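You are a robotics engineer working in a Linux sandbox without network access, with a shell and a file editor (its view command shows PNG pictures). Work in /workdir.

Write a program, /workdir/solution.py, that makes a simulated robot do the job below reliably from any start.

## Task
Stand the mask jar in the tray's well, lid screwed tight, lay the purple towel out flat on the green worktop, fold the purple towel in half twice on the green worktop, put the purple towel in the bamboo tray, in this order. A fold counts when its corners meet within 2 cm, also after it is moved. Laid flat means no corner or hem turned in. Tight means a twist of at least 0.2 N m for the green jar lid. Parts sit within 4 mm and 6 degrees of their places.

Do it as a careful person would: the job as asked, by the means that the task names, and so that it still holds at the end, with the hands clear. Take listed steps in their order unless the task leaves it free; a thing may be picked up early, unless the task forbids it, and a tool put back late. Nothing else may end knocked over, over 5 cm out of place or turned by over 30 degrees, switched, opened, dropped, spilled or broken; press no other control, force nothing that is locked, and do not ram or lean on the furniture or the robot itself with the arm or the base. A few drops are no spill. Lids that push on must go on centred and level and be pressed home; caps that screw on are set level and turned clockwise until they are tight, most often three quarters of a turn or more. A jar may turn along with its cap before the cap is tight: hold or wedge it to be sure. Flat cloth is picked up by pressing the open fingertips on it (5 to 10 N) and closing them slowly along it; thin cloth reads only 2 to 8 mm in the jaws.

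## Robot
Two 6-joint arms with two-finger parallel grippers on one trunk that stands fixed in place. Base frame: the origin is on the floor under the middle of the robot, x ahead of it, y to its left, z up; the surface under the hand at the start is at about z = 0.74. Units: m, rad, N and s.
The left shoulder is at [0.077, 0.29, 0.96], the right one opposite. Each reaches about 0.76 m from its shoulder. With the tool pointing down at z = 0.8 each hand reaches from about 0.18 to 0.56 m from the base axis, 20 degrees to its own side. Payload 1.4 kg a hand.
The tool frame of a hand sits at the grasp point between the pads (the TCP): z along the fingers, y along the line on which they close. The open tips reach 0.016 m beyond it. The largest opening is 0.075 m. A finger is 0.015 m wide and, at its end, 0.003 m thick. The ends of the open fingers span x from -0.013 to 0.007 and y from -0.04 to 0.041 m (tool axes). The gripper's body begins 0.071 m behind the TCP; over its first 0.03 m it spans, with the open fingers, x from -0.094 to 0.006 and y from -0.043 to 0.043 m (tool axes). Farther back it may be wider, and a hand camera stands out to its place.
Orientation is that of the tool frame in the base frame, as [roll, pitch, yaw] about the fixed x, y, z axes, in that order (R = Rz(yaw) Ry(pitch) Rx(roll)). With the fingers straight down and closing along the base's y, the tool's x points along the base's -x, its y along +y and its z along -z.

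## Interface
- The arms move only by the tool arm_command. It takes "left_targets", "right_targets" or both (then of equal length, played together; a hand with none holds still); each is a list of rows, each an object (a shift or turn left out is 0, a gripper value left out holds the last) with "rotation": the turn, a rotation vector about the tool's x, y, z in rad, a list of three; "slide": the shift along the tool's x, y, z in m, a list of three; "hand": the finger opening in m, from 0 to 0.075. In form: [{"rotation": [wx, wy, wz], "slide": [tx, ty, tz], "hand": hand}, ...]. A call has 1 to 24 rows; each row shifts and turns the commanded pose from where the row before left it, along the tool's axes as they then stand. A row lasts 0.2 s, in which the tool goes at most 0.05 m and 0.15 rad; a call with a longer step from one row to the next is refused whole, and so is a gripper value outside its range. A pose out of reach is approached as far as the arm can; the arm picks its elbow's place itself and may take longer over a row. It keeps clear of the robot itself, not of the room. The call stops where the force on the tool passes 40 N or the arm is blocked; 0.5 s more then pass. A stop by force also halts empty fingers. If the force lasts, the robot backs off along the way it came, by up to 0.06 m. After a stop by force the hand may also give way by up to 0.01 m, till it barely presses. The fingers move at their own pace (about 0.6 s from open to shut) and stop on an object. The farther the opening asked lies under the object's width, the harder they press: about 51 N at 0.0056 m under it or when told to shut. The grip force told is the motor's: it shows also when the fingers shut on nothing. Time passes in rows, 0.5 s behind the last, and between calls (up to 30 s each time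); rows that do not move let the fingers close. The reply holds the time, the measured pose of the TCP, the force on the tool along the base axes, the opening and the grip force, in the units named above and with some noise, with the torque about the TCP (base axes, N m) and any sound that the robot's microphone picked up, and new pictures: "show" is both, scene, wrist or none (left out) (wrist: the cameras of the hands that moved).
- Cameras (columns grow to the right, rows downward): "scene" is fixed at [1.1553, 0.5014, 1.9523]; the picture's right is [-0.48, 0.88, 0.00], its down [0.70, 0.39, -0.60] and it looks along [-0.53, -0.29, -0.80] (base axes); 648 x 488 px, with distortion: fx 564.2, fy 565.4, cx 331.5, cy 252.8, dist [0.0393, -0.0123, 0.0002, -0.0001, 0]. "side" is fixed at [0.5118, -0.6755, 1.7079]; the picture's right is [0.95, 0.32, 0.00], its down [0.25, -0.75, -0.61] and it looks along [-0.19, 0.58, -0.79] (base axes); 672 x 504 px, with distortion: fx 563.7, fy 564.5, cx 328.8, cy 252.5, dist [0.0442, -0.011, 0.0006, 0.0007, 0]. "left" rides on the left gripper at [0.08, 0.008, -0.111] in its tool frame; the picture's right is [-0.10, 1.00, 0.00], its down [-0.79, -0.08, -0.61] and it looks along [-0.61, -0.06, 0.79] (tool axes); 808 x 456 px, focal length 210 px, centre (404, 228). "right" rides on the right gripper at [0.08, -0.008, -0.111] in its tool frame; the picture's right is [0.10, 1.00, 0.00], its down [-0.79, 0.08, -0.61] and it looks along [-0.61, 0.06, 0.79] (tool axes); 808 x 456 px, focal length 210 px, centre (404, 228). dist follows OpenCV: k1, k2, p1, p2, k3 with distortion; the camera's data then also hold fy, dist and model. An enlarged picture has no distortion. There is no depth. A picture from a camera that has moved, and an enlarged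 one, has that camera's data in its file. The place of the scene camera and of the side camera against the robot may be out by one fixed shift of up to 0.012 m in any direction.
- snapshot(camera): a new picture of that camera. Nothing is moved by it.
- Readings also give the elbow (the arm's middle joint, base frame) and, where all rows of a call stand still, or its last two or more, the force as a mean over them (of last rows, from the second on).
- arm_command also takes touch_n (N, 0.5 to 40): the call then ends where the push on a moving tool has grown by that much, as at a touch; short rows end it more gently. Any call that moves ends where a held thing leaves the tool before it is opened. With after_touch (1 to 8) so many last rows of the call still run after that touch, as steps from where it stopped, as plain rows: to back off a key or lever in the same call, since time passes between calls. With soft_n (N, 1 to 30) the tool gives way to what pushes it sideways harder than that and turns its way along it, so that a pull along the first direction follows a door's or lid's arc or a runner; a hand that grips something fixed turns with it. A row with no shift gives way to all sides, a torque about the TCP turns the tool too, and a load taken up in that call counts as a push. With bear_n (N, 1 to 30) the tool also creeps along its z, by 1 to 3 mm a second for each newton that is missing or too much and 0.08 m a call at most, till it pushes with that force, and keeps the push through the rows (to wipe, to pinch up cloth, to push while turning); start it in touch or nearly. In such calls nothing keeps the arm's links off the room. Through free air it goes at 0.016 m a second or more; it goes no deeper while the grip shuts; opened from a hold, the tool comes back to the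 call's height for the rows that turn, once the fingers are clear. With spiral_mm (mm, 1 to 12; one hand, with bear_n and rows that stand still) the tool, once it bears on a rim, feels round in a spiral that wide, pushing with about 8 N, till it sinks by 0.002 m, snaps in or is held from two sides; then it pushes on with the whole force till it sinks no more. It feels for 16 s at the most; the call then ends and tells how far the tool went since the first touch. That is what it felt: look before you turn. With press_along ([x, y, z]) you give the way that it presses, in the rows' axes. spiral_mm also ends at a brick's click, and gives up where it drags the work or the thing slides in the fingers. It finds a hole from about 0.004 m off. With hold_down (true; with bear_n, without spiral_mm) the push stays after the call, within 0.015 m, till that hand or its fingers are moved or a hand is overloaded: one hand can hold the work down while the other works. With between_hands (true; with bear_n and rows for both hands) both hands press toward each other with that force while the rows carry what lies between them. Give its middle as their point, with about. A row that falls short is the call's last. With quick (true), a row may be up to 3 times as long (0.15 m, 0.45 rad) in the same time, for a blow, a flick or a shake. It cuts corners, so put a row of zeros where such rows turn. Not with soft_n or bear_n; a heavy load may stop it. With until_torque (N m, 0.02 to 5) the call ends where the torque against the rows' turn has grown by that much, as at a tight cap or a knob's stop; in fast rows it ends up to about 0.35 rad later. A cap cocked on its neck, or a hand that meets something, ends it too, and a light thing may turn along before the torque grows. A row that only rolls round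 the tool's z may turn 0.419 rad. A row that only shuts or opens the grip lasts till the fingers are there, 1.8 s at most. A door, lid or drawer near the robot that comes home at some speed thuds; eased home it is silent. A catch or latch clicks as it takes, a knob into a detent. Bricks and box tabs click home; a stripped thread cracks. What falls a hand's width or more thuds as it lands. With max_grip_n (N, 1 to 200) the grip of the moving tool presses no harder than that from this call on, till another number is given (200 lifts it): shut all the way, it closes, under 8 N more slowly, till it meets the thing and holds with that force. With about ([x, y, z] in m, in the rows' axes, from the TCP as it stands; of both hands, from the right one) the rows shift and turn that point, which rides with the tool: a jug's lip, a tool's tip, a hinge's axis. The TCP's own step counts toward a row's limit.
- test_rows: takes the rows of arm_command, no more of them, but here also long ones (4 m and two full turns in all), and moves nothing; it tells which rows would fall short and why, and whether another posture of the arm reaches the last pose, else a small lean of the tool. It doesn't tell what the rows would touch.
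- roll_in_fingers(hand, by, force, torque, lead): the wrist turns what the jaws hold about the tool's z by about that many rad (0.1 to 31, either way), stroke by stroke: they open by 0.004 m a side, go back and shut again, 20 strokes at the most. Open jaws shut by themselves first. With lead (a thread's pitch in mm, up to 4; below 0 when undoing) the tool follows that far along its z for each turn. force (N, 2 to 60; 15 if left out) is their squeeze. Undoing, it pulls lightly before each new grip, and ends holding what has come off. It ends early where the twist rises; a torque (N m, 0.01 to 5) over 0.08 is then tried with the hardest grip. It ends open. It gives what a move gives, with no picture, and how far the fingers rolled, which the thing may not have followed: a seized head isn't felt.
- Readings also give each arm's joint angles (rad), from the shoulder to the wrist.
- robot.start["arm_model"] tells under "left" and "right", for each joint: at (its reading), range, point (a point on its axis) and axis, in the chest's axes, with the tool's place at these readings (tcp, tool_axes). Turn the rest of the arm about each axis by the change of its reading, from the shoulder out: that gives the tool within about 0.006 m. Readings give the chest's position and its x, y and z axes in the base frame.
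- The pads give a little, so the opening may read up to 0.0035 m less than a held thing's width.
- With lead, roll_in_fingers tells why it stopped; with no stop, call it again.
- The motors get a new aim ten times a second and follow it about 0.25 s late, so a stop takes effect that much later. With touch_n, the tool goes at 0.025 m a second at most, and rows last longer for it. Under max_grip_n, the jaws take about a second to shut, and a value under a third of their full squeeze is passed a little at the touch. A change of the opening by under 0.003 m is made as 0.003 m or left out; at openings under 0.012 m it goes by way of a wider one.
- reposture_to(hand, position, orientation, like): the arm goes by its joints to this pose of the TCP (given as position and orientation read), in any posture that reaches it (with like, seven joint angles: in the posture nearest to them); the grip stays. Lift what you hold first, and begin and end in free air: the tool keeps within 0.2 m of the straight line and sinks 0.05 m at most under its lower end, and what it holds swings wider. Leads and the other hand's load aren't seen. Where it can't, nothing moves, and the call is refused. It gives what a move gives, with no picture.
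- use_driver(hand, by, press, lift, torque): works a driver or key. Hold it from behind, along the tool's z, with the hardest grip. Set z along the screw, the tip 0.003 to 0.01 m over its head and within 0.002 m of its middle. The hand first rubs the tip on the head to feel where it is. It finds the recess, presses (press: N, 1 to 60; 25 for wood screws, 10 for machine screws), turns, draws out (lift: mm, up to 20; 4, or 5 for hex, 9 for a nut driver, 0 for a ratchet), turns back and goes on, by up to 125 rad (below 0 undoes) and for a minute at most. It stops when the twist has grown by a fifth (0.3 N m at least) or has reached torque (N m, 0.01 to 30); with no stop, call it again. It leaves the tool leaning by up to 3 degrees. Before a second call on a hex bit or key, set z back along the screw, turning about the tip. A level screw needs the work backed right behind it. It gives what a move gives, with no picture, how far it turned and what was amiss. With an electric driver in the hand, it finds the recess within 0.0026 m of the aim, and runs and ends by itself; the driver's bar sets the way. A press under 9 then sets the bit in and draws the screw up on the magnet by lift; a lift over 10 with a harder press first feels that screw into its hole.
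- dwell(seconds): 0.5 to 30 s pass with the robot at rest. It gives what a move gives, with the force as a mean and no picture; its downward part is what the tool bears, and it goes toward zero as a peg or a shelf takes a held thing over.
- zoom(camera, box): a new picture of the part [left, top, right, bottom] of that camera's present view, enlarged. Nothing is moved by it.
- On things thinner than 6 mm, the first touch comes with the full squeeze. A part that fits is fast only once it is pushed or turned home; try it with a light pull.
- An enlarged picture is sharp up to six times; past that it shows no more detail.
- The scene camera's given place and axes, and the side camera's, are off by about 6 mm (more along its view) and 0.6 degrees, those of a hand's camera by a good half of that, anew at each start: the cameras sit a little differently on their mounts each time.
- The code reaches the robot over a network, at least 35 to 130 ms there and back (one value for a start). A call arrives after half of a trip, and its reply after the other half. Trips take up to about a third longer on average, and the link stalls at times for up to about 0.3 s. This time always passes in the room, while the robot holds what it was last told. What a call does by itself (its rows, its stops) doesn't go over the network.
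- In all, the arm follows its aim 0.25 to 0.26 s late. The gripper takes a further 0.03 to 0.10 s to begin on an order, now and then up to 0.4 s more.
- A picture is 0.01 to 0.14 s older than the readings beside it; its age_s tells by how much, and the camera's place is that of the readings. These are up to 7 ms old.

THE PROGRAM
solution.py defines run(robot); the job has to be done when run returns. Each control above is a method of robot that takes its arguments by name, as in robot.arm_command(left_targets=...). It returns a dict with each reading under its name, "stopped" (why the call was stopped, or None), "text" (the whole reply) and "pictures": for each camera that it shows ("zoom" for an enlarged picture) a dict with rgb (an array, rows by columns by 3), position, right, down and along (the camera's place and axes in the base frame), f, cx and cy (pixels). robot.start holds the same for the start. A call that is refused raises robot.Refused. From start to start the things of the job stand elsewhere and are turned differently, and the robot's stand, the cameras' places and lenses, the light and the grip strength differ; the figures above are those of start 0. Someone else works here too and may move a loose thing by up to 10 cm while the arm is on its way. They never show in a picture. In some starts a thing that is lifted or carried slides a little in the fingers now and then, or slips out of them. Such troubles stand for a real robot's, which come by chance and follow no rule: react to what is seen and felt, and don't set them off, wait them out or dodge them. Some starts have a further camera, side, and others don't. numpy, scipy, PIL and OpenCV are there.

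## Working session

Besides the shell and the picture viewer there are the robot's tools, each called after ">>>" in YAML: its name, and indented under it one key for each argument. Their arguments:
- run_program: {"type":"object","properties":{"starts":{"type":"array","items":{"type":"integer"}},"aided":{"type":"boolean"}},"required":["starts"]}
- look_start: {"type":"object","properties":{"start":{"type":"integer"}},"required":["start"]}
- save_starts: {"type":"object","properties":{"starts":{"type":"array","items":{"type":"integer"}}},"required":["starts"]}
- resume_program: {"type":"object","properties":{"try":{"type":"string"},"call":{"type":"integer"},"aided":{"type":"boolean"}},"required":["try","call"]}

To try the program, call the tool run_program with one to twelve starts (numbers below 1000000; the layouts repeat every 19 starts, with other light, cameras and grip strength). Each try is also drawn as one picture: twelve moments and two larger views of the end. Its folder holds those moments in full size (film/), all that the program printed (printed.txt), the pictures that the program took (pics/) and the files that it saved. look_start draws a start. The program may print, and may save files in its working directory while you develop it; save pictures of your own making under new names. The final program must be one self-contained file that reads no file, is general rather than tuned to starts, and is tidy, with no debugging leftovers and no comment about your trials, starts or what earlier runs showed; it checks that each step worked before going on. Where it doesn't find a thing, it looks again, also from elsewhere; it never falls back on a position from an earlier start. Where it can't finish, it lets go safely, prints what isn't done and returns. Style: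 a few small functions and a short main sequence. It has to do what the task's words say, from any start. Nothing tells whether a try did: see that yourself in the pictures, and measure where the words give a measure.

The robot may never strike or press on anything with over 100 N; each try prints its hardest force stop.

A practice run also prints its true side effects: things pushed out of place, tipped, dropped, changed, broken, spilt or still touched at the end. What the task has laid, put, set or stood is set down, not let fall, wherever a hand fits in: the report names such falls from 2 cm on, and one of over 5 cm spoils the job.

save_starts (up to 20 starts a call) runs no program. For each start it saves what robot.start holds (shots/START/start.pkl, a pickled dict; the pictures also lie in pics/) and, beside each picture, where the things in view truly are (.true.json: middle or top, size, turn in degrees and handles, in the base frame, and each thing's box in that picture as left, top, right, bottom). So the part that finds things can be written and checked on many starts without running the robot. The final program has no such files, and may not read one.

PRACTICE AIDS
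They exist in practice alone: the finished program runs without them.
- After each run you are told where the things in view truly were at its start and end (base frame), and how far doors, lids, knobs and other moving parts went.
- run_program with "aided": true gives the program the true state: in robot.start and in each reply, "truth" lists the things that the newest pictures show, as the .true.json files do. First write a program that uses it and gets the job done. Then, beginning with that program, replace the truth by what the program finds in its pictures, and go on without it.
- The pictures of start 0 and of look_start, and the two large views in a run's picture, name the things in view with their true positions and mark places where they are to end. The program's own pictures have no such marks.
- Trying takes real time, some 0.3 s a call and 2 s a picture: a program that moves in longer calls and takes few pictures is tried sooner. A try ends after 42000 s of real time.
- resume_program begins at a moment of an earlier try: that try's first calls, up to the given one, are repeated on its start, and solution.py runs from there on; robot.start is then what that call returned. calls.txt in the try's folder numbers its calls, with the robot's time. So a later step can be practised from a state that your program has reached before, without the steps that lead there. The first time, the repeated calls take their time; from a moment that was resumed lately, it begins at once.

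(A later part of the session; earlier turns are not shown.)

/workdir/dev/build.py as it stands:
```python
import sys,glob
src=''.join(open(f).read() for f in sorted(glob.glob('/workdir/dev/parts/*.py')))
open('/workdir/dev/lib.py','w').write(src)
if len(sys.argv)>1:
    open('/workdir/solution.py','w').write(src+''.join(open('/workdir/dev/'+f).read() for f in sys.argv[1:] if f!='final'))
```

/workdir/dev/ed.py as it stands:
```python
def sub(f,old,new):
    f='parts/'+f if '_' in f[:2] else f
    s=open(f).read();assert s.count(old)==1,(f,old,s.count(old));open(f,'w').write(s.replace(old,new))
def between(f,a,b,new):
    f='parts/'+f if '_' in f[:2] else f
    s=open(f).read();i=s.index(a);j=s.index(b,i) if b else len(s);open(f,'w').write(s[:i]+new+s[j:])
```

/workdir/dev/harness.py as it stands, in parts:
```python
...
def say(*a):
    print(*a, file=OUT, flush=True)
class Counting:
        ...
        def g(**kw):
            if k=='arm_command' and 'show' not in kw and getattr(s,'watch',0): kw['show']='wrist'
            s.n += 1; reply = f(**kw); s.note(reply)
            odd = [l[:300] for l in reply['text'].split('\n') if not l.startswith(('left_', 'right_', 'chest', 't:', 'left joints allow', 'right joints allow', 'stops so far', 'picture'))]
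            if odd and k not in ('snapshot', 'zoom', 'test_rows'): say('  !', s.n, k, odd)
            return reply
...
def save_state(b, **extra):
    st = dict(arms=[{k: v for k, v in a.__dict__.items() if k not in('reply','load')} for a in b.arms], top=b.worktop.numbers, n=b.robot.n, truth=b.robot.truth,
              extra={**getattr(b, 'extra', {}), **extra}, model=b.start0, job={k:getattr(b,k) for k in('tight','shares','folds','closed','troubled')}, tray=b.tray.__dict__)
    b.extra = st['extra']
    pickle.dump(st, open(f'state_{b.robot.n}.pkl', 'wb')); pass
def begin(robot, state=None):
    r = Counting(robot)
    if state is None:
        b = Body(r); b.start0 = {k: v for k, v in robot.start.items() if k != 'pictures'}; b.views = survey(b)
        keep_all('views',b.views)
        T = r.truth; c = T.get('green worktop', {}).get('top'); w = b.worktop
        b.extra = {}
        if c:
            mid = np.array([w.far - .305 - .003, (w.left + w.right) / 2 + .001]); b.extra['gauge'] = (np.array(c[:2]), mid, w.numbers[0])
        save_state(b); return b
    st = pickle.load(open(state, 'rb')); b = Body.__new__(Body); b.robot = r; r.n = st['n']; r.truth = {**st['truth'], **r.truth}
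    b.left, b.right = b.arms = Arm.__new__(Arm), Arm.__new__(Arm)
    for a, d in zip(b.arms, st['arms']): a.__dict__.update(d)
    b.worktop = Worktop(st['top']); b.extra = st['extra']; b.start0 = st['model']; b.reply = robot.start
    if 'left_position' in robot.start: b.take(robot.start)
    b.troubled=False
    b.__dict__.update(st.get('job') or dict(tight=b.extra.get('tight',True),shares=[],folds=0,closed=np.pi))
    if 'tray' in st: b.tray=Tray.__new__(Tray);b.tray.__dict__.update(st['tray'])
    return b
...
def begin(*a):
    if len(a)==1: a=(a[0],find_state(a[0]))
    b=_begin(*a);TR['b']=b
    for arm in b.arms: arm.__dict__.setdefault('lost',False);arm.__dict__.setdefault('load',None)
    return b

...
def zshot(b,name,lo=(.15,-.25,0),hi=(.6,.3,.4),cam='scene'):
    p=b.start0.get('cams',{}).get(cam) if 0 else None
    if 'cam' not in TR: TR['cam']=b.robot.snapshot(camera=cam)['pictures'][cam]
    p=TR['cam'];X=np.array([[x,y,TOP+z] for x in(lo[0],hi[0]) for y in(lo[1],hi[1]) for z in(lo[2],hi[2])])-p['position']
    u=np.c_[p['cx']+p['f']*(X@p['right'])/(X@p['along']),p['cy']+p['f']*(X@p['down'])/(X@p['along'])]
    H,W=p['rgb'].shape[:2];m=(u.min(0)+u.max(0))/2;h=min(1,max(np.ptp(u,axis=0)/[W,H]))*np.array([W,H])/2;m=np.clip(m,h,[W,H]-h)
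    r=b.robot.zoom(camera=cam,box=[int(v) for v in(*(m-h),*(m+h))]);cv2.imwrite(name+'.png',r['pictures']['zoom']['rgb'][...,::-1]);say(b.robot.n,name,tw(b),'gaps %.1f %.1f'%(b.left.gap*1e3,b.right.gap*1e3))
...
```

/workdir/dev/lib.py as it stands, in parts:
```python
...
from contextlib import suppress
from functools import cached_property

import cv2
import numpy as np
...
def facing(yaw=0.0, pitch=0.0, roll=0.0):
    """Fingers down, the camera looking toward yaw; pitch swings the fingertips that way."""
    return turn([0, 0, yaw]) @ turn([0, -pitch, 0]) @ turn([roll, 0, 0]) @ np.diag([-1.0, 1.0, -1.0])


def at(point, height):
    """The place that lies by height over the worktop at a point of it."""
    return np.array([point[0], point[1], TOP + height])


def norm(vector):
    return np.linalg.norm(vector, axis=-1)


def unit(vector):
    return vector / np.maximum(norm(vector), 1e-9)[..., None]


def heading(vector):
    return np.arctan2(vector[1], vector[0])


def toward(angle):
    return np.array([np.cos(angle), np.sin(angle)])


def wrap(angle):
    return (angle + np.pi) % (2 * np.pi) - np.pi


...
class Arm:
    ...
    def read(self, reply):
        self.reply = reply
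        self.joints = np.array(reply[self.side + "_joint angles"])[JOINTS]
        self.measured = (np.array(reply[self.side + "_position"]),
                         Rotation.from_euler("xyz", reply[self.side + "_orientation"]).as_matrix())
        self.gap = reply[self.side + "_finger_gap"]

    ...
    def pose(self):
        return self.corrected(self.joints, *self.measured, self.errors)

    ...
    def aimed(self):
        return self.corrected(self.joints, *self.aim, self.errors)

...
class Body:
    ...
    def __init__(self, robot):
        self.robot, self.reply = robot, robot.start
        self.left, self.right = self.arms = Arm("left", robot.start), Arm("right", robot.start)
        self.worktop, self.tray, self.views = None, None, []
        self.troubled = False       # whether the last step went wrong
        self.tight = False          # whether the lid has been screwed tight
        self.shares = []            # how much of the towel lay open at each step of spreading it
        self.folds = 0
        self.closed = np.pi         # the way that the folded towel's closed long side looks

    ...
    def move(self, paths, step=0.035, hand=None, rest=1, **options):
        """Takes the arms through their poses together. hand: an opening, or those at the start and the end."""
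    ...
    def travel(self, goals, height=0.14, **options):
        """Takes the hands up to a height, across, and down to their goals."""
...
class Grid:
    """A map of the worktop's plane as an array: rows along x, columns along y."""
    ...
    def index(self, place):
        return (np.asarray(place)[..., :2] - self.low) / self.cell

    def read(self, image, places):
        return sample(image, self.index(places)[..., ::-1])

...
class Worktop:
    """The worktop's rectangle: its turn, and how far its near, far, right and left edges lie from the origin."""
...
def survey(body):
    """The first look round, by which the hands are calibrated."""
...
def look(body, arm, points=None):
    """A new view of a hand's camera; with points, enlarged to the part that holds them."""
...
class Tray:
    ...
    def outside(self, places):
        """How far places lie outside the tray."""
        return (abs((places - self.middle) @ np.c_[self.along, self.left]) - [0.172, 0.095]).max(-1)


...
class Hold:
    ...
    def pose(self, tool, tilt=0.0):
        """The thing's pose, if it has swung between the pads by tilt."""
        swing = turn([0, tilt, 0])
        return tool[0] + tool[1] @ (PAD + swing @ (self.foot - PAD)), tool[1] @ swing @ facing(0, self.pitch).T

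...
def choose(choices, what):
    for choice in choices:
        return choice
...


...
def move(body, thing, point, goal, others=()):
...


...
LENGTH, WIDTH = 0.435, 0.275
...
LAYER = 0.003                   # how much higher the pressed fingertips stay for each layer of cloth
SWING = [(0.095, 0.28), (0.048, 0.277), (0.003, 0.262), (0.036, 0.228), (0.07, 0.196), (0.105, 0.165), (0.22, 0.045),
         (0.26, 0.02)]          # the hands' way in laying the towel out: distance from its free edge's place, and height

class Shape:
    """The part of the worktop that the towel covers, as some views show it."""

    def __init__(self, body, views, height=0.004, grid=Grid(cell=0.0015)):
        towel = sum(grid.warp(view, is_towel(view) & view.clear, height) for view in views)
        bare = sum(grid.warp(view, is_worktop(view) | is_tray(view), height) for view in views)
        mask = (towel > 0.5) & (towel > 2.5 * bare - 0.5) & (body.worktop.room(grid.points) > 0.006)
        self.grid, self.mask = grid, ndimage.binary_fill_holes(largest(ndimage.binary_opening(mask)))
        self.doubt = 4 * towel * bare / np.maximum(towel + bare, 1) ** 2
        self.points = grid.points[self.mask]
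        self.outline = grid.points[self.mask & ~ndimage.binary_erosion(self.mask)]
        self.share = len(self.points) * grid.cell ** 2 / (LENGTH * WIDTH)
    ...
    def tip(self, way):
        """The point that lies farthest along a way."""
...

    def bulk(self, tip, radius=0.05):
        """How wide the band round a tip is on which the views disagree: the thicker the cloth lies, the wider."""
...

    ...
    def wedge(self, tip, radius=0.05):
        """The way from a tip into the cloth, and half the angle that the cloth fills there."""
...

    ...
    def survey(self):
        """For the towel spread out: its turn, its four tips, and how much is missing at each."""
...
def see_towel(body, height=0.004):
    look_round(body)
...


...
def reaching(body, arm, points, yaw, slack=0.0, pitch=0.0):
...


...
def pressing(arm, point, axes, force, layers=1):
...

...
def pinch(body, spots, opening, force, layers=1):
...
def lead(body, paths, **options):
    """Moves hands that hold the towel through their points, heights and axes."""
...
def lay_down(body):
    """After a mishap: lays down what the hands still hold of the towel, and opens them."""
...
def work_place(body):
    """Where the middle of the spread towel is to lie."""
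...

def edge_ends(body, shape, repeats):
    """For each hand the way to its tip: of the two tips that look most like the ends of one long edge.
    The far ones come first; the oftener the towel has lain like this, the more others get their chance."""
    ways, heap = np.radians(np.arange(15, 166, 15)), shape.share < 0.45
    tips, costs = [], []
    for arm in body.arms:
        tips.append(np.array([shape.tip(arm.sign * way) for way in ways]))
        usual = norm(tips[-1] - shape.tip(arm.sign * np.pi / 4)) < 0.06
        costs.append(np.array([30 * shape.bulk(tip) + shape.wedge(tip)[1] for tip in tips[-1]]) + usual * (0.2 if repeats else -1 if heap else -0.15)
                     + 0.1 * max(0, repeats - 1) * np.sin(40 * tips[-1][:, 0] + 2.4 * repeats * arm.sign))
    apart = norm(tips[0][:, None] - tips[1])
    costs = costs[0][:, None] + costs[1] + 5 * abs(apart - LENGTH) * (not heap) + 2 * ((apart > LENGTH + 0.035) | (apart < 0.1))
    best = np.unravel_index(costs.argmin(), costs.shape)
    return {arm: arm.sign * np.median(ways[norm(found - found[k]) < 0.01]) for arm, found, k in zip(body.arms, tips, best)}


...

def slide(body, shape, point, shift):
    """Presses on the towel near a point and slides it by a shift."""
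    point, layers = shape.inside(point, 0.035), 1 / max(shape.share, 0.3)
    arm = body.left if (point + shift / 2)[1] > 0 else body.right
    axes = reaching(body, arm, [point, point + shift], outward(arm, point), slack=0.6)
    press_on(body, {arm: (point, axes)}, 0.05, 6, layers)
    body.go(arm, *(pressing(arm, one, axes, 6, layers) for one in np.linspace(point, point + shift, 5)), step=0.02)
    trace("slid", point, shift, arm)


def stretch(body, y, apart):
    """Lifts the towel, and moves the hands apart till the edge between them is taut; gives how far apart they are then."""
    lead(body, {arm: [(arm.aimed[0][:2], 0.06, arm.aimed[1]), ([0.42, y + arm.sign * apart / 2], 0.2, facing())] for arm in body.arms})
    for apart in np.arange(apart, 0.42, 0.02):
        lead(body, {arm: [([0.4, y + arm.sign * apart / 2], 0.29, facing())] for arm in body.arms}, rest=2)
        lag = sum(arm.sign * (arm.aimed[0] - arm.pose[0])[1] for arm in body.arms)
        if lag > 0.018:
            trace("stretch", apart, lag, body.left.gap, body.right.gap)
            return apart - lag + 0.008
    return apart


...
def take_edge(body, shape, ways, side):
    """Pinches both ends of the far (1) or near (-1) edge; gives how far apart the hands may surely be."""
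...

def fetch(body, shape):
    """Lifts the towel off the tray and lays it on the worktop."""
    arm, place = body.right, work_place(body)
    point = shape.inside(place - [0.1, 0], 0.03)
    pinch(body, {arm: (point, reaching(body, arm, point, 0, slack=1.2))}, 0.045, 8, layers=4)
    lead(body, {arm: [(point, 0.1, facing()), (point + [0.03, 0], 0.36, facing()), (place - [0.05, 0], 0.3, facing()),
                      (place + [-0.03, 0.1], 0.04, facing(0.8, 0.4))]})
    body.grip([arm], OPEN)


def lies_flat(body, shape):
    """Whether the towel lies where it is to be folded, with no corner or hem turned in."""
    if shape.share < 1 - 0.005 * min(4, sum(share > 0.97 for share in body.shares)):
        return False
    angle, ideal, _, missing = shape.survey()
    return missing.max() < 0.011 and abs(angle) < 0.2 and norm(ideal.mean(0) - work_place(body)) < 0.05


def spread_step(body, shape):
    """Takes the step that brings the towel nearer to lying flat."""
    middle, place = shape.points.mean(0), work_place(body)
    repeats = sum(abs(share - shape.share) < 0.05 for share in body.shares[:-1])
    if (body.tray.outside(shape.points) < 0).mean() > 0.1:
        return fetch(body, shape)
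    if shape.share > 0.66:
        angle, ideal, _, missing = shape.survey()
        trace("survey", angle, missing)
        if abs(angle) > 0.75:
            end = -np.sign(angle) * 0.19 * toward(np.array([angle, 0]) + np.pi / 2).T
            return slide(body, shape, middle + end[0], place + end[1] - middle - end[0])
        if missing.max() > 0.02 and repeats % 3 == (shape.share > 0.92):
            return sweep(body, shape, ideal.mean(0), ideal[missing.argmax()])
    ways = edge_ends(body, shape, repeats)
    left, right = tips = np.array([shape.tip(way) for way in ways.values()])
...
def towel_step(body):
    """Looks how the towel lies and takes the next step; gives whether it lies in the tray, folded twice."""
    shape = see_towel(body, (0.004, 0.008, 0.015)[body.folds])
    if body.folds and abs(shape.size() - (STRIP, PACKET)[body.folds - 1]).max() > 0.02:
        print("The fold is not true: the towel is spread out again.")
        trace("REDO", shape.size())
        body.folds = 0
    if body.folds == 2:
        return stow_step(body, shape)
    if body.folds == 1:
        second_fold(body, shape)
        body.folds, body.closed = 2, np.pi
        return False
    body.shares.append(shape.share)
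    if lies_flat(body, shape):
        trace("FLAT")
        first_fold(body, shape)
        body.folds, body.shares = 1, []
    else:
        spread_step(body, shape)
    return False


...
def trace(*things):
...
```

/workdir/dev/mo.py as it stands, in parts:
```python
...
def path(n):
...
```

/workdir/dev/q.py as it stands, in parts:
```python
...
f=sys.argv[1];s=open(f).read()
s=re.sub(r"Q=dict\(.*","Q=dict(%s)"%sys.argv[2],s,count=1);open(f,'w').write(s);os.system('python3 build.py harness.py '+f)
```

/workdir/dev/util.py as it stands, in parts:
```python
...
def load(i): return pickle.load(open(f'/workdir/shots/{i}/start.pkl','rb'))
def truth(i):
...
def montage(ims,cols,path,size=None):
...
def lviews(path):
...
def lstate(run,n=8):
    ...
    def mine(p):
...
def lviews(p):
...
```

View /workdir/pics/m.png

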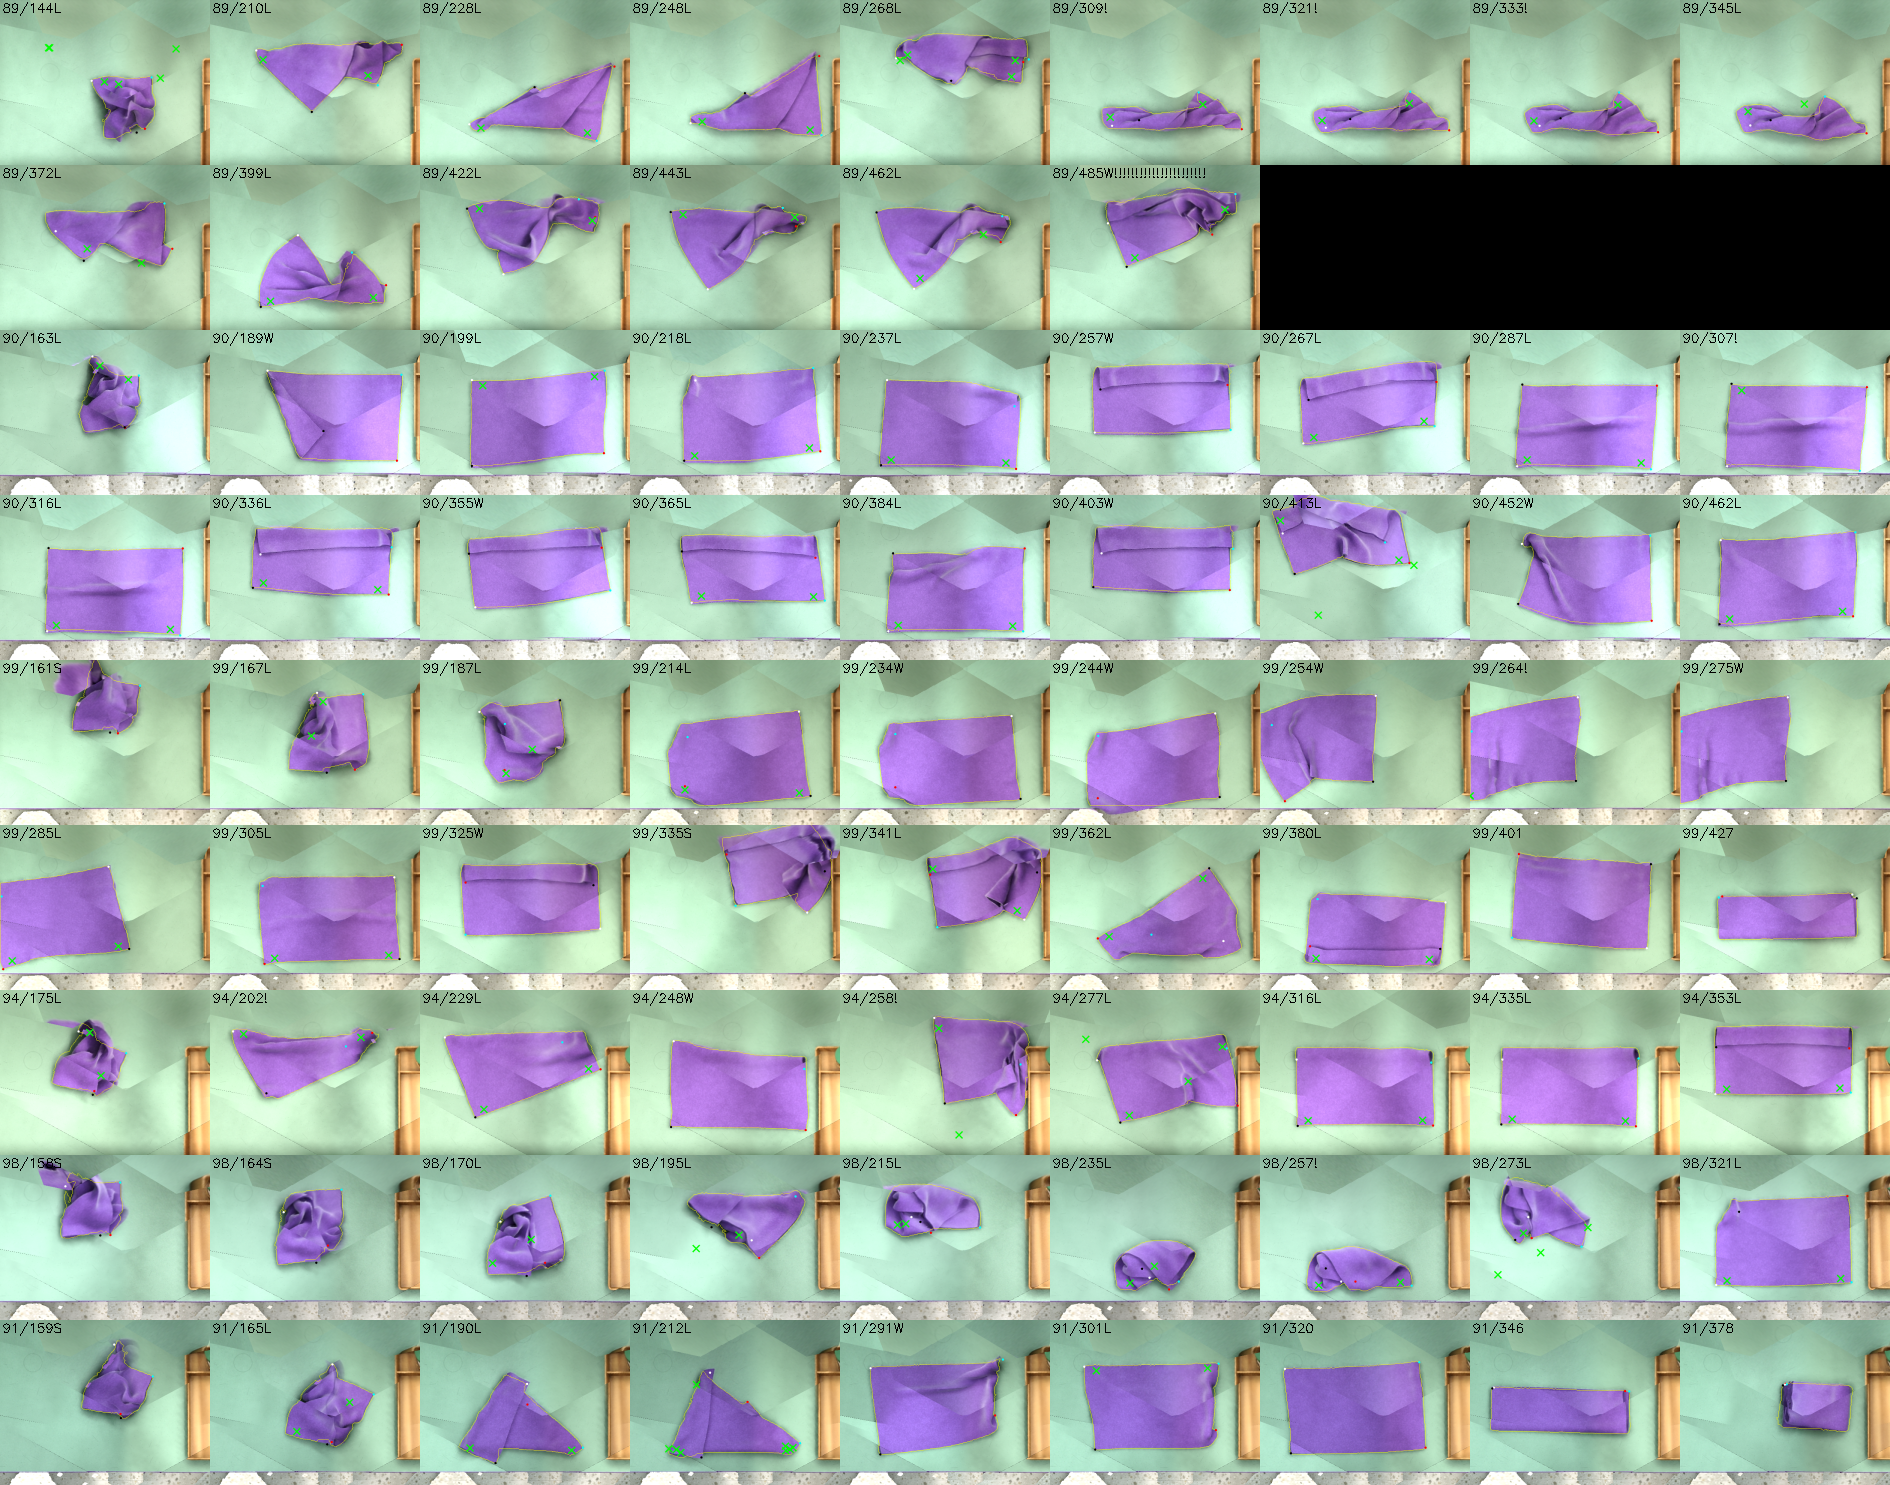

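```bash
cd /workdir/dev; cat ds.py; cat v28.py | head -30; grep -n "def " util.py; ls -la *.pkl; df -h /workdir | tail -1
```

```text
# dataset of towel shapes with true corners -> ds.pkl (incremental)
import glob,pickle,os,re,sys,numpy as np,lib
from util import *
from multiprocessing import Pool
D=pickle.load(open('ds.pkl','rb')) if os.path.exists('ds.pkl') else {}
def one(k):
    run,n=k
    try:
        b=lstate(run,n);vs=lviews(f'/workdir/runs/{run}/views_{n}.pkl')
        if len(vs)<6: return k,None
        s=lib.Shape(b,vs);c=b.mine(b.truth['purple towel']['own_corners'])
        return k,dict(mask=np.packbits(s.mask),share=s.share,c=c,top=b.worktop.numbers)
    except Exception as e: return k,None
keys=[(f.split('/')[3],int(re.findall(r'o(\d+)',f)[-1])) for f in glob.glob('/workdir/runs/*/o[0-9]*.png')]
keys=[k for k in keys if k not in D and k[0]>'058']
with Pool(4) as p: D.update(p.map(one,keys))
pickle.dump(D,open('ds.pkl','wb'));G=[d['share'] for d in D.values() if d];print(len(G),np.histogram(G,np.arange(.1,1.11,.1))[0])
import pickle,numpy as np,cv2,sys
from util import *
from lib import *
from multiprocessing import Pool
K=[(k,r) for a in sys.argv[1:] for k,r in [((a.split('/')[0].replace('_','_start'),int(a.split('/')[1])),int(a.split('/')[2]))]]
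def one(kr):
    (run,n),rep=kr;b=lstate(run,n);s=Shape(b,lviews(f'/workdir/runs/{run}/views_{n}.pkl'));I=cv2.imread(f'/workdir/runs/{run}/o{n}.png')[::-1,::-1].copy();g=Grid((.17,-.33),(.75,.4),.0012)
    for r,col,w in((0,(255,0,0),9),(1,(0,255,255),5),(2,(0,0,255),2)):
        t=[g.index(s.tip(x))[::-1].astype(int) for x in edge_ends(b,s,r).values()];cv2.line(I,tuple(t[0].tolist()),tuple(t[1].tolist()),col,w)
    i=cv2.resize(I[::-1,::-1][0:450,20:560,::-1],(180,150),interpolation=cv2.INTER_AREA);cv2.putText(i,f'{run[9:]}/{n}',(2,10),0,.35,(0,0,0),1);return i
with Pool(2) as p: montage(p.map(one,K),8,'/workdir/pics/m.png')
2:def load(i): return pickle.load(open(f'/workdir/shots/{i}/start.pkl','rb'))
3:def truth(i):
10:def proj(p,X):
20:def montage(ims,cols,path,size=None):
29:def lview(path):
33:def lviews(path):
39:def lstate(run,n=8):
45:    def mine(p):
50:def fix(v):
54:def lviews(p):
-rw-r--r-- 1 agent agent 15765835 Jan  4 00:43 ds.pkl
-rw-r--r-- 1 agent agent    79467 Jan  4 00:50 tips.pkl
/dev/vda        252G   15G   67G  19% /
```

```bash
cd /workdir/dev; python3 build.py; cat > ds2.py <<'EOF'
# dataset of unfolded towel shapes (mask, doubt, true corners) -> ds2.pkl (incremental)
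import glob,pickle,os,re,sys,numpy as np,lib
from util import *
from multiprocessing import Pool
D=pickle.load(open('ds2.pkl','rb')) if os.path.exists('ds2.pkl') else {}
def one(k):
    run,n=k
    try:
        b=lstate(run,n);vs=lviews(f'/workdir/runs/{run}/views_{n}.pkl')
        if len(vs)!=6: return k,None
        s=lib.Shape(b,vs);c=b.mine(b.truth['purple towel']['own_corners'])
        return k,dict(mask=np.packbits(s.mask),doubt=cv2.imencode('.png',np.uint8(s.doubt*255))[1],share=s.share,c=c,top=b.worktop.numbers)
    except Exception as e: return k,None
G=lib.Grid(cell=.0015)
def shape(d):
    s=lib.Shape.__new__(lib.Shape);s.grid=G;s.mask=np.unpackbits(d['mask'])[:np.prod(G.shape)].reshape(G.shape)>0;s.doubt=cv2.imdecode(d['doubt'],0)/255.
    s.points=G.points[s.mask];s.outline=G.points[s.mask&~lib.ndimage.binary_erosion(s.mask)];s.share=d['share'];return s
if __name__=='__main__':
    keys=[]
    for f in glob.glob('/workdir/runs/*/dev.txt'):
        run=f.split('/')[3];folded=False
        for l in open(f):
            a=l.split()
            if 'FOLD' in l: folded=True
            if len(a)>1 and a[1]=='shape' and not folded and run>'058' and (run,int(a[0])) not in D: keys.append((run,int(a[0])))
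            if 'REDO' in l: folded=False
    with Pool(2) as p: D.update(p.map(one,keys))
    pickle.dump(D,open('ds2.pkl','wb'));g=[d['share'] for d in D.values() if d];print(len(g),np.histogram(g,np.arange(.1,1.11,.1))[0])
EOF
time python3 ds2.py
cat > v30.py <<'EOF'
from ds2 import *
from lib import *
def feats(k):
    d=D[k];s=shape(d);out=[];T=[]
    for w in np.radians(np.arange(0,360,15)):
        t=s.tip(w)
        if any(norm(t-u)<.02 for u in T): continue
        T.append(t);dist=np.sort(norm(d['c'][:,:2]-t))
        out.append([dist[0],dist[1],s.share,s.bulk(t),s.bulk(t,.025),*(s.wedge(t,r)[1] for r in(.012,.025,.05,.09))])
    return out
K=[k for k,d in D.items() if d]
with Pool(2) as p: X=np.concatenate(p.map(feats,K))
pickle.dump(X,open('tips.pkl','wb'))
np.set_printoptions(precision=3,suppress=True,linewidth=150)
X=X[X[:,2]<.85]
for name,m in(('corner',(X[:,0]<.012)&(X[:,1]>.05)),('near',(X[:,0]>.012)&(X[:,0]<.04)),('none',X[:,0]>.04)):
    print(name,m.sum());print(np.percentile(X[m,3:]*[1e3,1e3,1,1,1,1],[10,25,50,75,90],axis=0))
EOF
time python3 v30.py
```

```text
334 [ 0 62 21 35 42 27 30 34 58 25]
corner 429
[[ 1.928  1.822  1.094  0.932  0.728  0.588]
 [ 2.464  2.336  1.219  1.026  0.872  0.739]
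 [ 3.438  3.208  1.344  1.098  0.936  0.869]
 [ 7.561  5.844  1.469  1.177  0.987  0.909]
 [14.43  12.531  1.547  1.246  1.046  0.947]]
near 392
[[ 2.727  2.031  1.281  1.102  0.809  0.607]
 [ 4.55   3.561  1.422  1.252  0.979  0.751]
 [ 7.846  6.485  1.547  1.384  1.129  0.948]
 [13.063 11.285  1.609  1.503  1.278  1.064]
 [21.321 17.464  1.641  1.559  1.374  1.172]]
none 925
[[ 2.75   2.186  1.281  1.135  0.985  0.856]
 [ 5.602  4.022  1.406  1.256  1.1    0.947]
 [ 9.23   7.79   1.516  1.397  1.283  1.115]
 [14.008 13.169  1.594  1.516  1.422  1.297]
 [22.89  19.591  1.641  1.566  1.521  1.435]]
real	1m13.398s
user	2m3.951s
sys	0m19.303s

real	0m16.148s
user	0m24.431s
sys	0m7.344s
```

```bash
cd /workdir/dev; cat > v31.py <<'EOF'
from ds2 import *
from lib import *
from itertools import combinations
def feats(k):
    d=D[k];s=shape(d);T=[];F=[];out=[]
    for w in np.radians(np.arange(0,360,15)):
        t=s.tip(w);h=s.wedge(t)[1];T.append((h,t))
    U=[]
    for h,t in sorted(T,key=lambda a:a[0]):
        if all(norm(t-u)>.04 for u in U): U.append(t)
    for t in U: F.append(np.array([max(0,s.wedge(t)[1]-.93),max(0,.93-s.wedge(t)[1]),s.wedge(t,.025)[1],np.log(s.bulk(t)+.002)]))
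    for i,j in combinations(range(len(U)),2):
        a,b=U[i],U[j];L=norm(a-b)
        if L<.15: continue
        da,db=norm(d['c'][:,:2]-a),norm(d['c'][:,:2]-b)
        good=da.min()<.03 and db.min()<.03 and (da.argmin()-db.argmin())%2==1 and min(np.sort(da)[1],np.sort(db)[1])>.05
        long={da.argmin(),db.argmin()} in({0,3},{1,2})
        good=good and long==(L>.31)
        seg=np.linspace(a,b,20);off=norm(seg[:,None]-s.outline).min(1).mean()
        side=(s.points-a)@toward(heading(b-a)+np.pi/2);bey=min((side>0).sum(),(side<0).sum())*.0015**2/L
        N=LENGTH if L>.31 else WIDTH
        out.append([good,L,*(F[i]+F[j]),max(0,N-L),max(0,L-N),off,bey,L>.31,*a,*b])
    return np.array(out)
K=[k for k,d in D.items() if d]
with Pool(2) as p: X=dict(zip(K,p.map(feats,K)))
pickle.dump(X,open('pairs.pkl','wb'))
EOF
python3 v31.py; cat > v32.py <<'EOF'
from ds2 import *
from scipy.optimize import minimize
np.set_printoptions(precision=2,suppress=True,linewidth=150)
X={k:x for k,x in pickle.load(open('pairs.pkl','rb')).items() if len(x) and D[k]['share']<.85}
A=np.concatenate(list(X.values()));names='blunt acute w25 bulk short over off bey long'.split()
def fit(cols):
    c=[2+names.index(n) for n in cols.split()];F=np.c_[A[:,c],np.ones(len(A))];sd=np.r_[F[:,:-1].std(0),1];y=A[:,0]*2-1
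    w=minimize(lambda w:np.logaddexp(0,-y*(F/sd@w)).sum()+.1*w[:-1]@w[:-1],np.zeros(F.shape[1])).x/sd
    print(cols,w,'loss %.0f'%np.logaddexp(0,-y*(F@w)).sum())
    for lo,hi in((0,.35),(.35,.5),(.5,.65),(.65,.85)):
        S=[x for k,x in X.items() if lo<D[k]['share']<=hi];top=np.array([x[(x[:,c]@w[:-1]).argmax()] for x in S]);z=top[:,c]@w[:-1]+w[-1]
        print('   ',lo,hi,'n',len(S),'has',sum(x[:,0].any() for x in S),'haslong',sum((x[:,0]*x[:,10]).any() for x in S),'top',int(top[:,0].sum()),'toplong',int((top[:,0]*top[:,10]).sum()),'z>-2',(z>-2).sum(),int(top[z>-2,0].sum()))
fit(' '.join(names));fit('blunt bulk short over off');fit('w25 bulk short over off');fit('w25 bulk short over bey');fit('w25 blunt acute bulk short over bey')
EOF
python3 v32.py
```

```text
blunt acute w25 bulk short over off bey long [  -5.18    3.64   -1.01   -1.45   -8.35 -261.34  -96.28   23.94    0.87  -12.31] loss 446
    0 0.35 n 72 has 9 haslong 3 top 1 toplong 1 z>-2 41 1
    0.35 0.5 n 46 has 37 haslong 21 top 22 toplong 13 z>-2 38 20
    0.5 0.65 n 63 has 42 haslong 38 top 38 toplong 21 z>-2 58 38
    0.65 0.85 n 56 has 53 haslong 50 top 51 toplong 42 z>-2 56 51
blunt bulk short over off [  -6.3    -1.12  -12.84 -278.14  -52.25  -10.3 ] loss 480
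    0 0.35 n 72 has 9 haslong 3 top 1 toplong 0 z>-2 57 1
    0.35 0.5 n 46 has 37 haslong 21 top 23 toplong 13 z>-2 40 23
    0.5 0.65 n 63 has 42 haslong 38 top 38 toplong 11 z>-2 58 37
    0.65 0.85 n 56 has 53 haslong 50 top 51 toplong 24 z>-2 56 51
w25 bulk short over off [  -5.15   -1.38  -14.81 -293.05  -55.35   -2.63] loss 477
    0 0.35 n 72 has 9 haslong 3 top 1 toplong 0 z>-2 40 1
    0.35 0.5 n 46 has 37 haslong 21 top 24 toplong 9 z>-2 41 24
    0.5 0.65 n 63 has 42 haslong 38 top 38 toplong 15 z>-2 59 37
    0.65 0.85 n 56 has 53 haslong 50 top 52 toplong 27 z>-2 56 52
w25 bulk short over bey [  -5.08   -1.33  -15.4  -309.23  -23.28   -2.55] loss 490
    0 0.35 n 72 has 9 haslong 3 top 1 toplong 0 z>-2 40 1
    0.35 0.5 n 46 has 37 haslong 21 top 26 toplong 9 z>-2 43 26
    0.5 0.65 n 63 has 42 haslong 38 top 33 toplong 12 z>-2 58 33
    0.65 0.85 n 56 has 53 haslong 50 top 52 toplong 29 z>-2 56 52
w25 blunt acute bulk short over bey [  -0.38   -5.31    3.88   -1.34  -13.08 -295.    -19.36  -12.54] loss 474
    0 0.35 n 72 has 9 haslong 3 top 2 toplong 0 z>-2 47 2
    0.35 0.5 n 46 has 37 haslong 21 top 24 toplong 11 z>-2 42 23
    0.5 0.65 n 63 has 42 haslong 38 top 34 toplong 13 z>-2 57 34
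    0.65 0.85 n 56 has 53 haslong 50 top 51 toplong 26 z>-2 56 51
```

```bash
cd /workdir/dev; rm -rf parts_093; cp -r parts parts_093; cat > /tmp/e.py <<'EOF'
from ed import *
A='parts/a_motion.py';D='parts/d_jar.py';F='parts/f_fold.py';B='parts/b_vision.py';C='parts/c_things.py';E='parts/e_towel.py'
sub(A,"from functools import cached_property\n","from functools import cached_property\nfrom itertools import combinations\n")
sub(A,"        self.shares = []            # how much of the towel lay open at each step of spreading it\n","        self.tried = []             # for each time the towel was laid out: how much of it lay open, and the edge taken\n")
between(E,"SWING = [","\n\n\nclass Shape",'''SWING = np.array([(0.28, 1.08), (0.14, 1.06), (0, 1), (0.11, 0.87), (0.25, 0.75), (0.4, 0.63), (0.86, 0.17),
                  (1, 0.07)])   # the hands' way in laying the towel out, as shares of their travel and of the hanging length''')
between(E,"def edge_ends(","def slide(",'''class Edge:
    """Two tips that are taken for the ends of one of the towel's edges. The hand from across the worktop takes the first."""

    def __init__(self, body, shape, tips):
        self.middle, self.length = np.mean(tips, axis=0), norm(tips[0] - tips[1])
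        first = body.left if self.middle[1] < work_place(body)[1] else body.right
        self.tips = dict(zip((first, body.other(first)), sorted(tips, key=lambda tip: norm(tip - first.points[0, :2]))))
        self.angle = wrap(heading(self.tips[body.left] - self.tips[body.right]) - np.pi / 2)
        self.side = np.sign((self.middle - shape.points.mean(0)) @ toward(self.angle))      # 1: far edge, -1: near edge
        self.kind = self.side if self.length > 0.31 else 0
        self.slant = 0.9 * np.sign(self.angle - 0.2)        # how the hands are turned if they lay the towel out by a short edge


def likely_edge(body, shape):
    """The straight edge with the cleanest corners; one that has just failed to open the towel gives way to others."""
    tips = []
    for tip in sorted(map(shape.tip, np.radians(np.arange(0, 360, 15))), key=lambda tip: shape.wedge(tip)[1]):
        if all(norm(tip - other) > 0.04 for other, _ in tips):
            tips.append((tip, 5 * abs(shape.wedge(tip, 0.025)[1] - 1.05) + 1.4 * np.log(shape.bulk(tip) + 0.002)))
    costs = {}
    for ends, flaws in (zip(*pair) for pair in combinations(tips, 2)):
        edge = Edge(body, shape, ends)
        excess = edge.length - (LENGTH if edge.kind else WIDTH) - 0.005
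        crooked = norm(np.linspace(*ends, 20)[:, None] - shape.outline).min(1).mean()
        repeats = sum(kind == edge.kind and abs(share - shape.share) < 0.06 for share, kind in body.tried[-4:])
        gain = abs(edge.kind) * (12 * max(0, shape.share - 0.6) - 0.3 * edge.side)
        costs[edge] = sum(flaws) + max(-14 * excess, 290 * excess) + 55 * crooked + 2.5 * repeats - gain
    return choose(sorted(costs, key=costs.get), "take the towel")


def grip_spot(body, shape, arm, tip, side, slant):
    """Where, and with which axes, a hand pinches a tip as an end of the far (1) or near (-1) edge."""
    inward, half = shape.wedge(tip)
    swing = arm.sign * side * min(half, 0.9)
    point = tip + 0.037 * toward(inward + 0.44 * swing)
    trace("grip", point, wrap(inward + swing + arm.sign * np.pi / 2 - slant))
    return point, reaching(body, arm, point, wrap(inward + swing + arm.sign * np.pi / 2 - slant), slack=1.8)


''')
between(E,"def stretch(","def fetch(",'''def take_edge(body, shape, edge, slant):
    """Pinches both ends of an edge; where the hands lack room, the first one draws its end aside. Gives how far apart they are."""
    (first, tip), (second, other) = edge.tips.items()
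    point, axes = grip_spot(body, shape, first, tip, edge.side, slant)
    pinch(body, {first: (point, axes)}, 0.045, 8)
    if first.sign * (point - other)[1] < 0.22:
        aside = first.sign * toward(np.clip(edge.angle, -0.5, 0.5) + np.pi / 2)
        point = np.clip(other + aside * (edge.length - 0.025 if edge.length > 0.22 else 0.34), [0.3, -1], [0.53, 1])
        lead(body, {first: [(first.aimed[0][:2], 0.04, axes), (point, 0.04, facing())]})
        body.travel({second: (at(other + [0, second.sign * 0.05], 0.18), facing())}, rest=2)
        way, shape = shape.wedge(other)[0] + np.pi, Shape(body, [look(body, second)], grid=Grid(other - 0.17, other + 0.17, 0.0015))
        other = shape.tip(way)
        trace("shape", shape, [look(body, second)])
    other, axes = grip_spot(body, shape, second, other, edge.side, slant)
    pinch(body, {second: (other, axes)}, 0.045, 8)
    return norm(point - other)


def stretch(body, y, apart):
    """Lifts the towel, and moves the hands apart till the edge between them is taut; gives how far apart they are then."""
    apart = np.clip(apart - 0.04, 0.17, 0.38)
    lead(body, {arm: [(arm.aimed[0][:2], 0.06, arm.aimed[1]), ([0.42, y + arm.sign * apart / 2], 0.2, facing())] for arm in body.arms})
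    for apart in np.arange(apart, 0.42, 0.02):
        lead(body, {arm: [([0.4, y + arm.sign * apart / 2], 0.29, facing())] for arm in body.arms}, rest=2)
        lag = sum(arm.sign * (arm.aimed[0] - arm.pose[0])[1] for arm in body.arms)
        if lag > 0.018:
            break
    trace("stretch", apart, lag, body.left.gap, body.right.gap)
    return apart - lag + 0.008


def swing_down(body, start, end, across, hang):
    """Lets the towel hang over one place and lays it toward another. across leads from there to the left hand."""
    for steps in SWING[:1], SWING[1:]:
        lead(body, {arm: [(start + by * (end - start) + arm.sign * across, share * hang, facing()) for by, share in steps]
                    for arm in body.arms}, step=0.048, rest=3)
    body.move({arm: [pressing(arm, end + arm.sign * across, facing(), 3)] for arm in body.arms}, step=0.01)
    body.move({arm: [pressing(arm, end + arm.sign * (across + 0.028 * unit(across)), facing(), 3)] for arm in body.arms},
              step=0.005, hand=(0.004, 0.06))


def lay_out(body, shape, edge):
    """Lifts the towel by an edge and lays it down, drawing it on a little so that nothing stays tucked under."""
    place, top = work_place(body), body.worktop
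    apart = stretch(body, place[1], take_edge(body, shape, edge, edge.slant * (0.22 < edge.length < 0.31)))
    if apart < 0.27:
        way = edge.side * np.sign(edge.slant) * np.array([0, 0.21])
        swing_down(body, place - 0.02 - way, place - 0.02 + way, apart / 2 * toward(edge.slant + np.pi / 2), 0.41)
    else:
        ends = place[0] + np.array([-0.155, 0.17]) if edge.side > 0 else (min(0.67, top.far - 0.08), place[0] - 0.125)
        swing_down(body, *(np.array([x, place[1]]) for x in ends), np.array([0, apart / 2]), 0.26)


''')
between(E,"def lies_flat(",None,'''def lies_flat(body, shape):
    """Whether the towel lies where it is to be folded, with no corner or hem turned in."""
    if shape.share < 0.995 - 0.005 * min(3, sum(share > 0.97 for share, _ in body.tried)):
        return False
    angle, ideal, _, missing = shape.survey()
    trace("survey", angle, missing, ideal.mean(0) - work_place(body))
    return missing.max() < 0.011 and abs(angle) < 0.2 and norm(ideal.mean(0) - work_place(body) - [0.025, 0]) < 0.055


def spread_step(body, shape):
    """Takes the step that brings the towel nearer to lying flat. A heap is first taken by its two far tips."""
    if (body.tray.outside(shape.points) < 0).mean() > 0.15:
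        return fetch(body, shape)
    heap = shape.share < 0.45 and not body.tried
    edge = Edge(body, shape, [shape.tip(np.pi / 4), shape.tip(-np.pi / 4)]) if heap else likely_edge(body, shape)
    beyond = max(norm(tip - arm.points[0, :2]) for arm, tip in edge.tips.items()) - 0.595
    trace("edge", edge.length, edge.angle, edge.side, beyond)
    if beyond > 0:
        point = edge.middle + 0.05 * unit(shape.points.mean(0) - edge.middle)
        return slide(body, shape, point, min(beyond + 0.05, 0.2) * unit([0.25, 0] - edge.middle))
    body.tried.append((shape.share, edge.kind))
    return lay_out(body, shape, edge)
''')
sub(F,"    body.shares.append(shape.share)\n","")
sub(F,"        body.folds, body.shares = 1, []","        body.folds = 1")
s=open('harness.py').read().replace("'shares'","'tried'").replace("shares=[]","tried=[]").replace("    b.troubled=False\n","    b.troubled=False;b.tried=[(0,0)]\n");open('harness.py','w').write(s)
EOF
PYTHONPATH=. python3 /tmp/e.py; python3 build.py; cat > v33.py <<'EOF'
from ds2 import *
from lib import *
import random
random.seed(int(sys.argv[1]));K=[k for k,d in D.items() if d and float(sys.argv[2])<d['share']<float(sys.argv[3])];random.shuffle(K)
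b=lstate('093_start93',516)
class T: pass
def one(k):
    run,n=k;d=D[k];s=shape(d);b.worktop=Worktop(d['top']);b.tray=T();b.tray.middle=[0,b.worktop.right+.12];b.tried=[]
    I=cv2.imread(f'/workdir/runs/{run}/o{n}.png')[::-1,::-1].copy();g=Grid((.17,-.33),(.75,.4),.0012)
    for col,w in(((255,0,0),8),((0,255,255),3)):
        e=likely_edge(b,s);t=[tuple(g.index(e.tips[a])[::-1].astype(int).tolist()) for a in b.arms];cv2.arrowedLine(I,t[1],t[0],col,w);b.tried.append((s.share,e.kind))
    i=cv2.resize(I[::-1,::-1][0:480,0:570,::-1],(152,128),interpolation=cv2.INTER_AREA);cv2.putText(i,f'{run[1:3]}_{run[9:]}/{n}',(2,10),0,.35,(0,0,0),1);return i
with Pool(2) as p: montage(p.map(one,sorted(K[:60],key=lambda k:D[k]['share'])),10,'/workdir/pics/m.png')
EOF
sed -n 39,49p util.py; python3 v33.py 0 .33 .97
```

```text
def lstate(run,n=8):
    import lib
    st=pickle.load(open(f'/workdir/runs/{run}/state_{n}.pkl','rb'));b=lib.Body.__new__(lib.Body)
    b.left,b.right=b.arms=lib.Arm.__new__(lib.Arm),lib.Arm.__new__(lib.Arm)
    for a,d in zip(b.arms,st['arms']): a.__dict__.update(d)
    b.worktop=lib.Worktop(st['top']);b.truth=st['truth'];c,mid,yaw=st['extra']['gauge']
    def mine(p):
        p=np.array(p,float);o=p.copy();o[...,:2]=(p[...,:2]-c+mid)@lib.turn([0,0,yaw])[:2,:2].T;return o
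    b.mine=mine;return b

import types
```

View /workdir/pics/m.png

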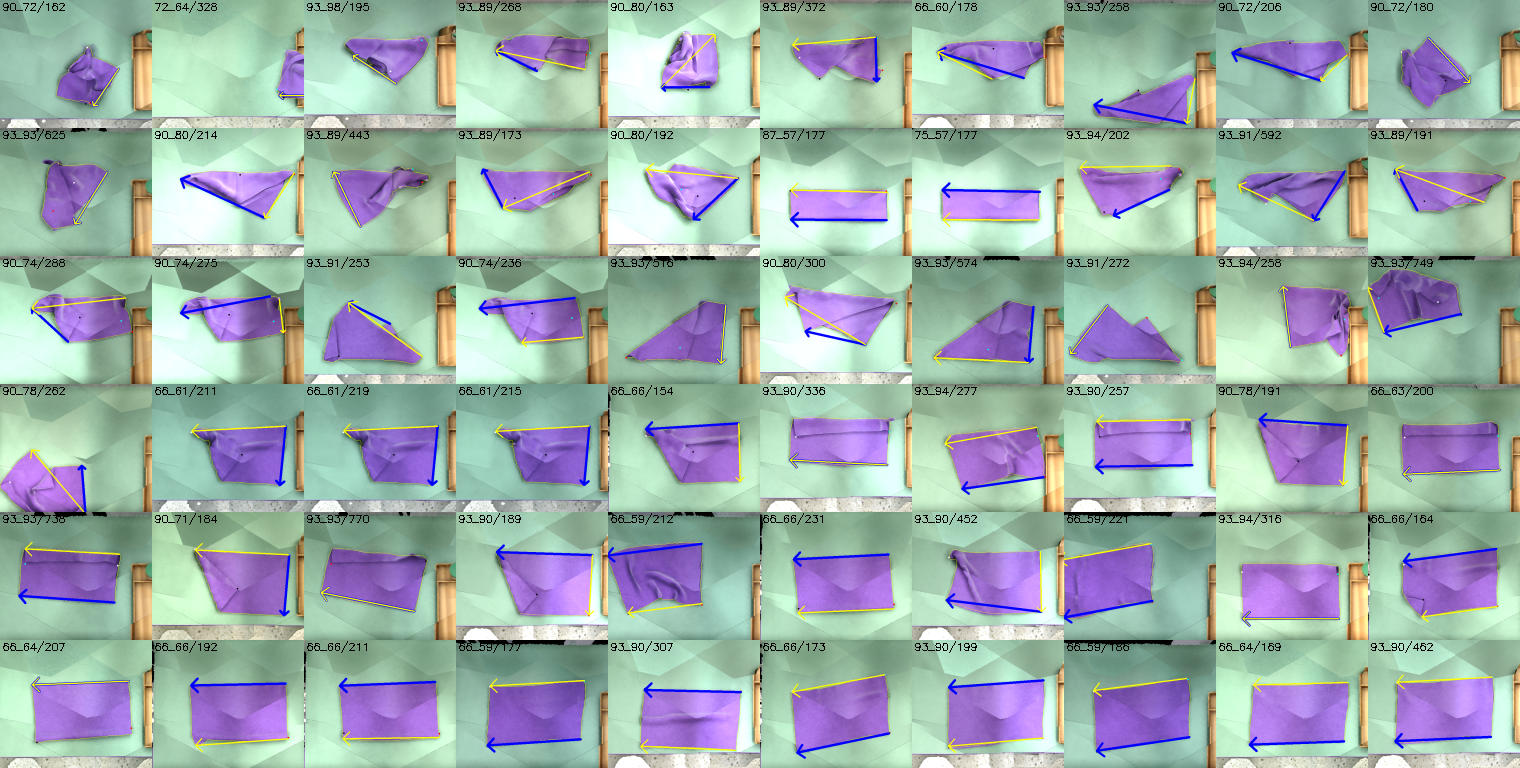

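```bash
cd /workdir/dev; cat > exp69.py <<'EOF'
Q=dict(n=4,pics=1)
def pic(b,n):
    if Q['pics']: zshot(b,n,(.2,-.2,0),(.55,.35,.42))
_lead=lead
def lead(b,paths,**k):
    if k.get('step')==.048 and len(paths[b.left])>1 and Q['pics']:
        for i,j in((0,3),(3,5),(5,7)): _lead(b,{a:p[i:j] for a,p in paths.items()},**k);pic(b,f'a{j}')
    else:
        if len(paths)==2 and len(paths[b.left])==2: pic(b,'held')
        _lead(b,paths,**k)
        if k.get('step')==.048: pic(b,'a0')
def run(robot):
    b=begin(robot)
    try:
        for i in range(Q['n']):
            s=see_towel(b)
            if lies_flat(b,s): say(0,'FLAT');break
            try: spread_step(b,s)
            except Failed as e: trace('FAILED',e);lay_down(b)
            Q['pics']=0
        else: see_towel(b)
    except Exception:
        import traceback;say(traceback.format_exc())
EOF
python3 build.py harness.py exp69.py
```

```text
(no output)
```

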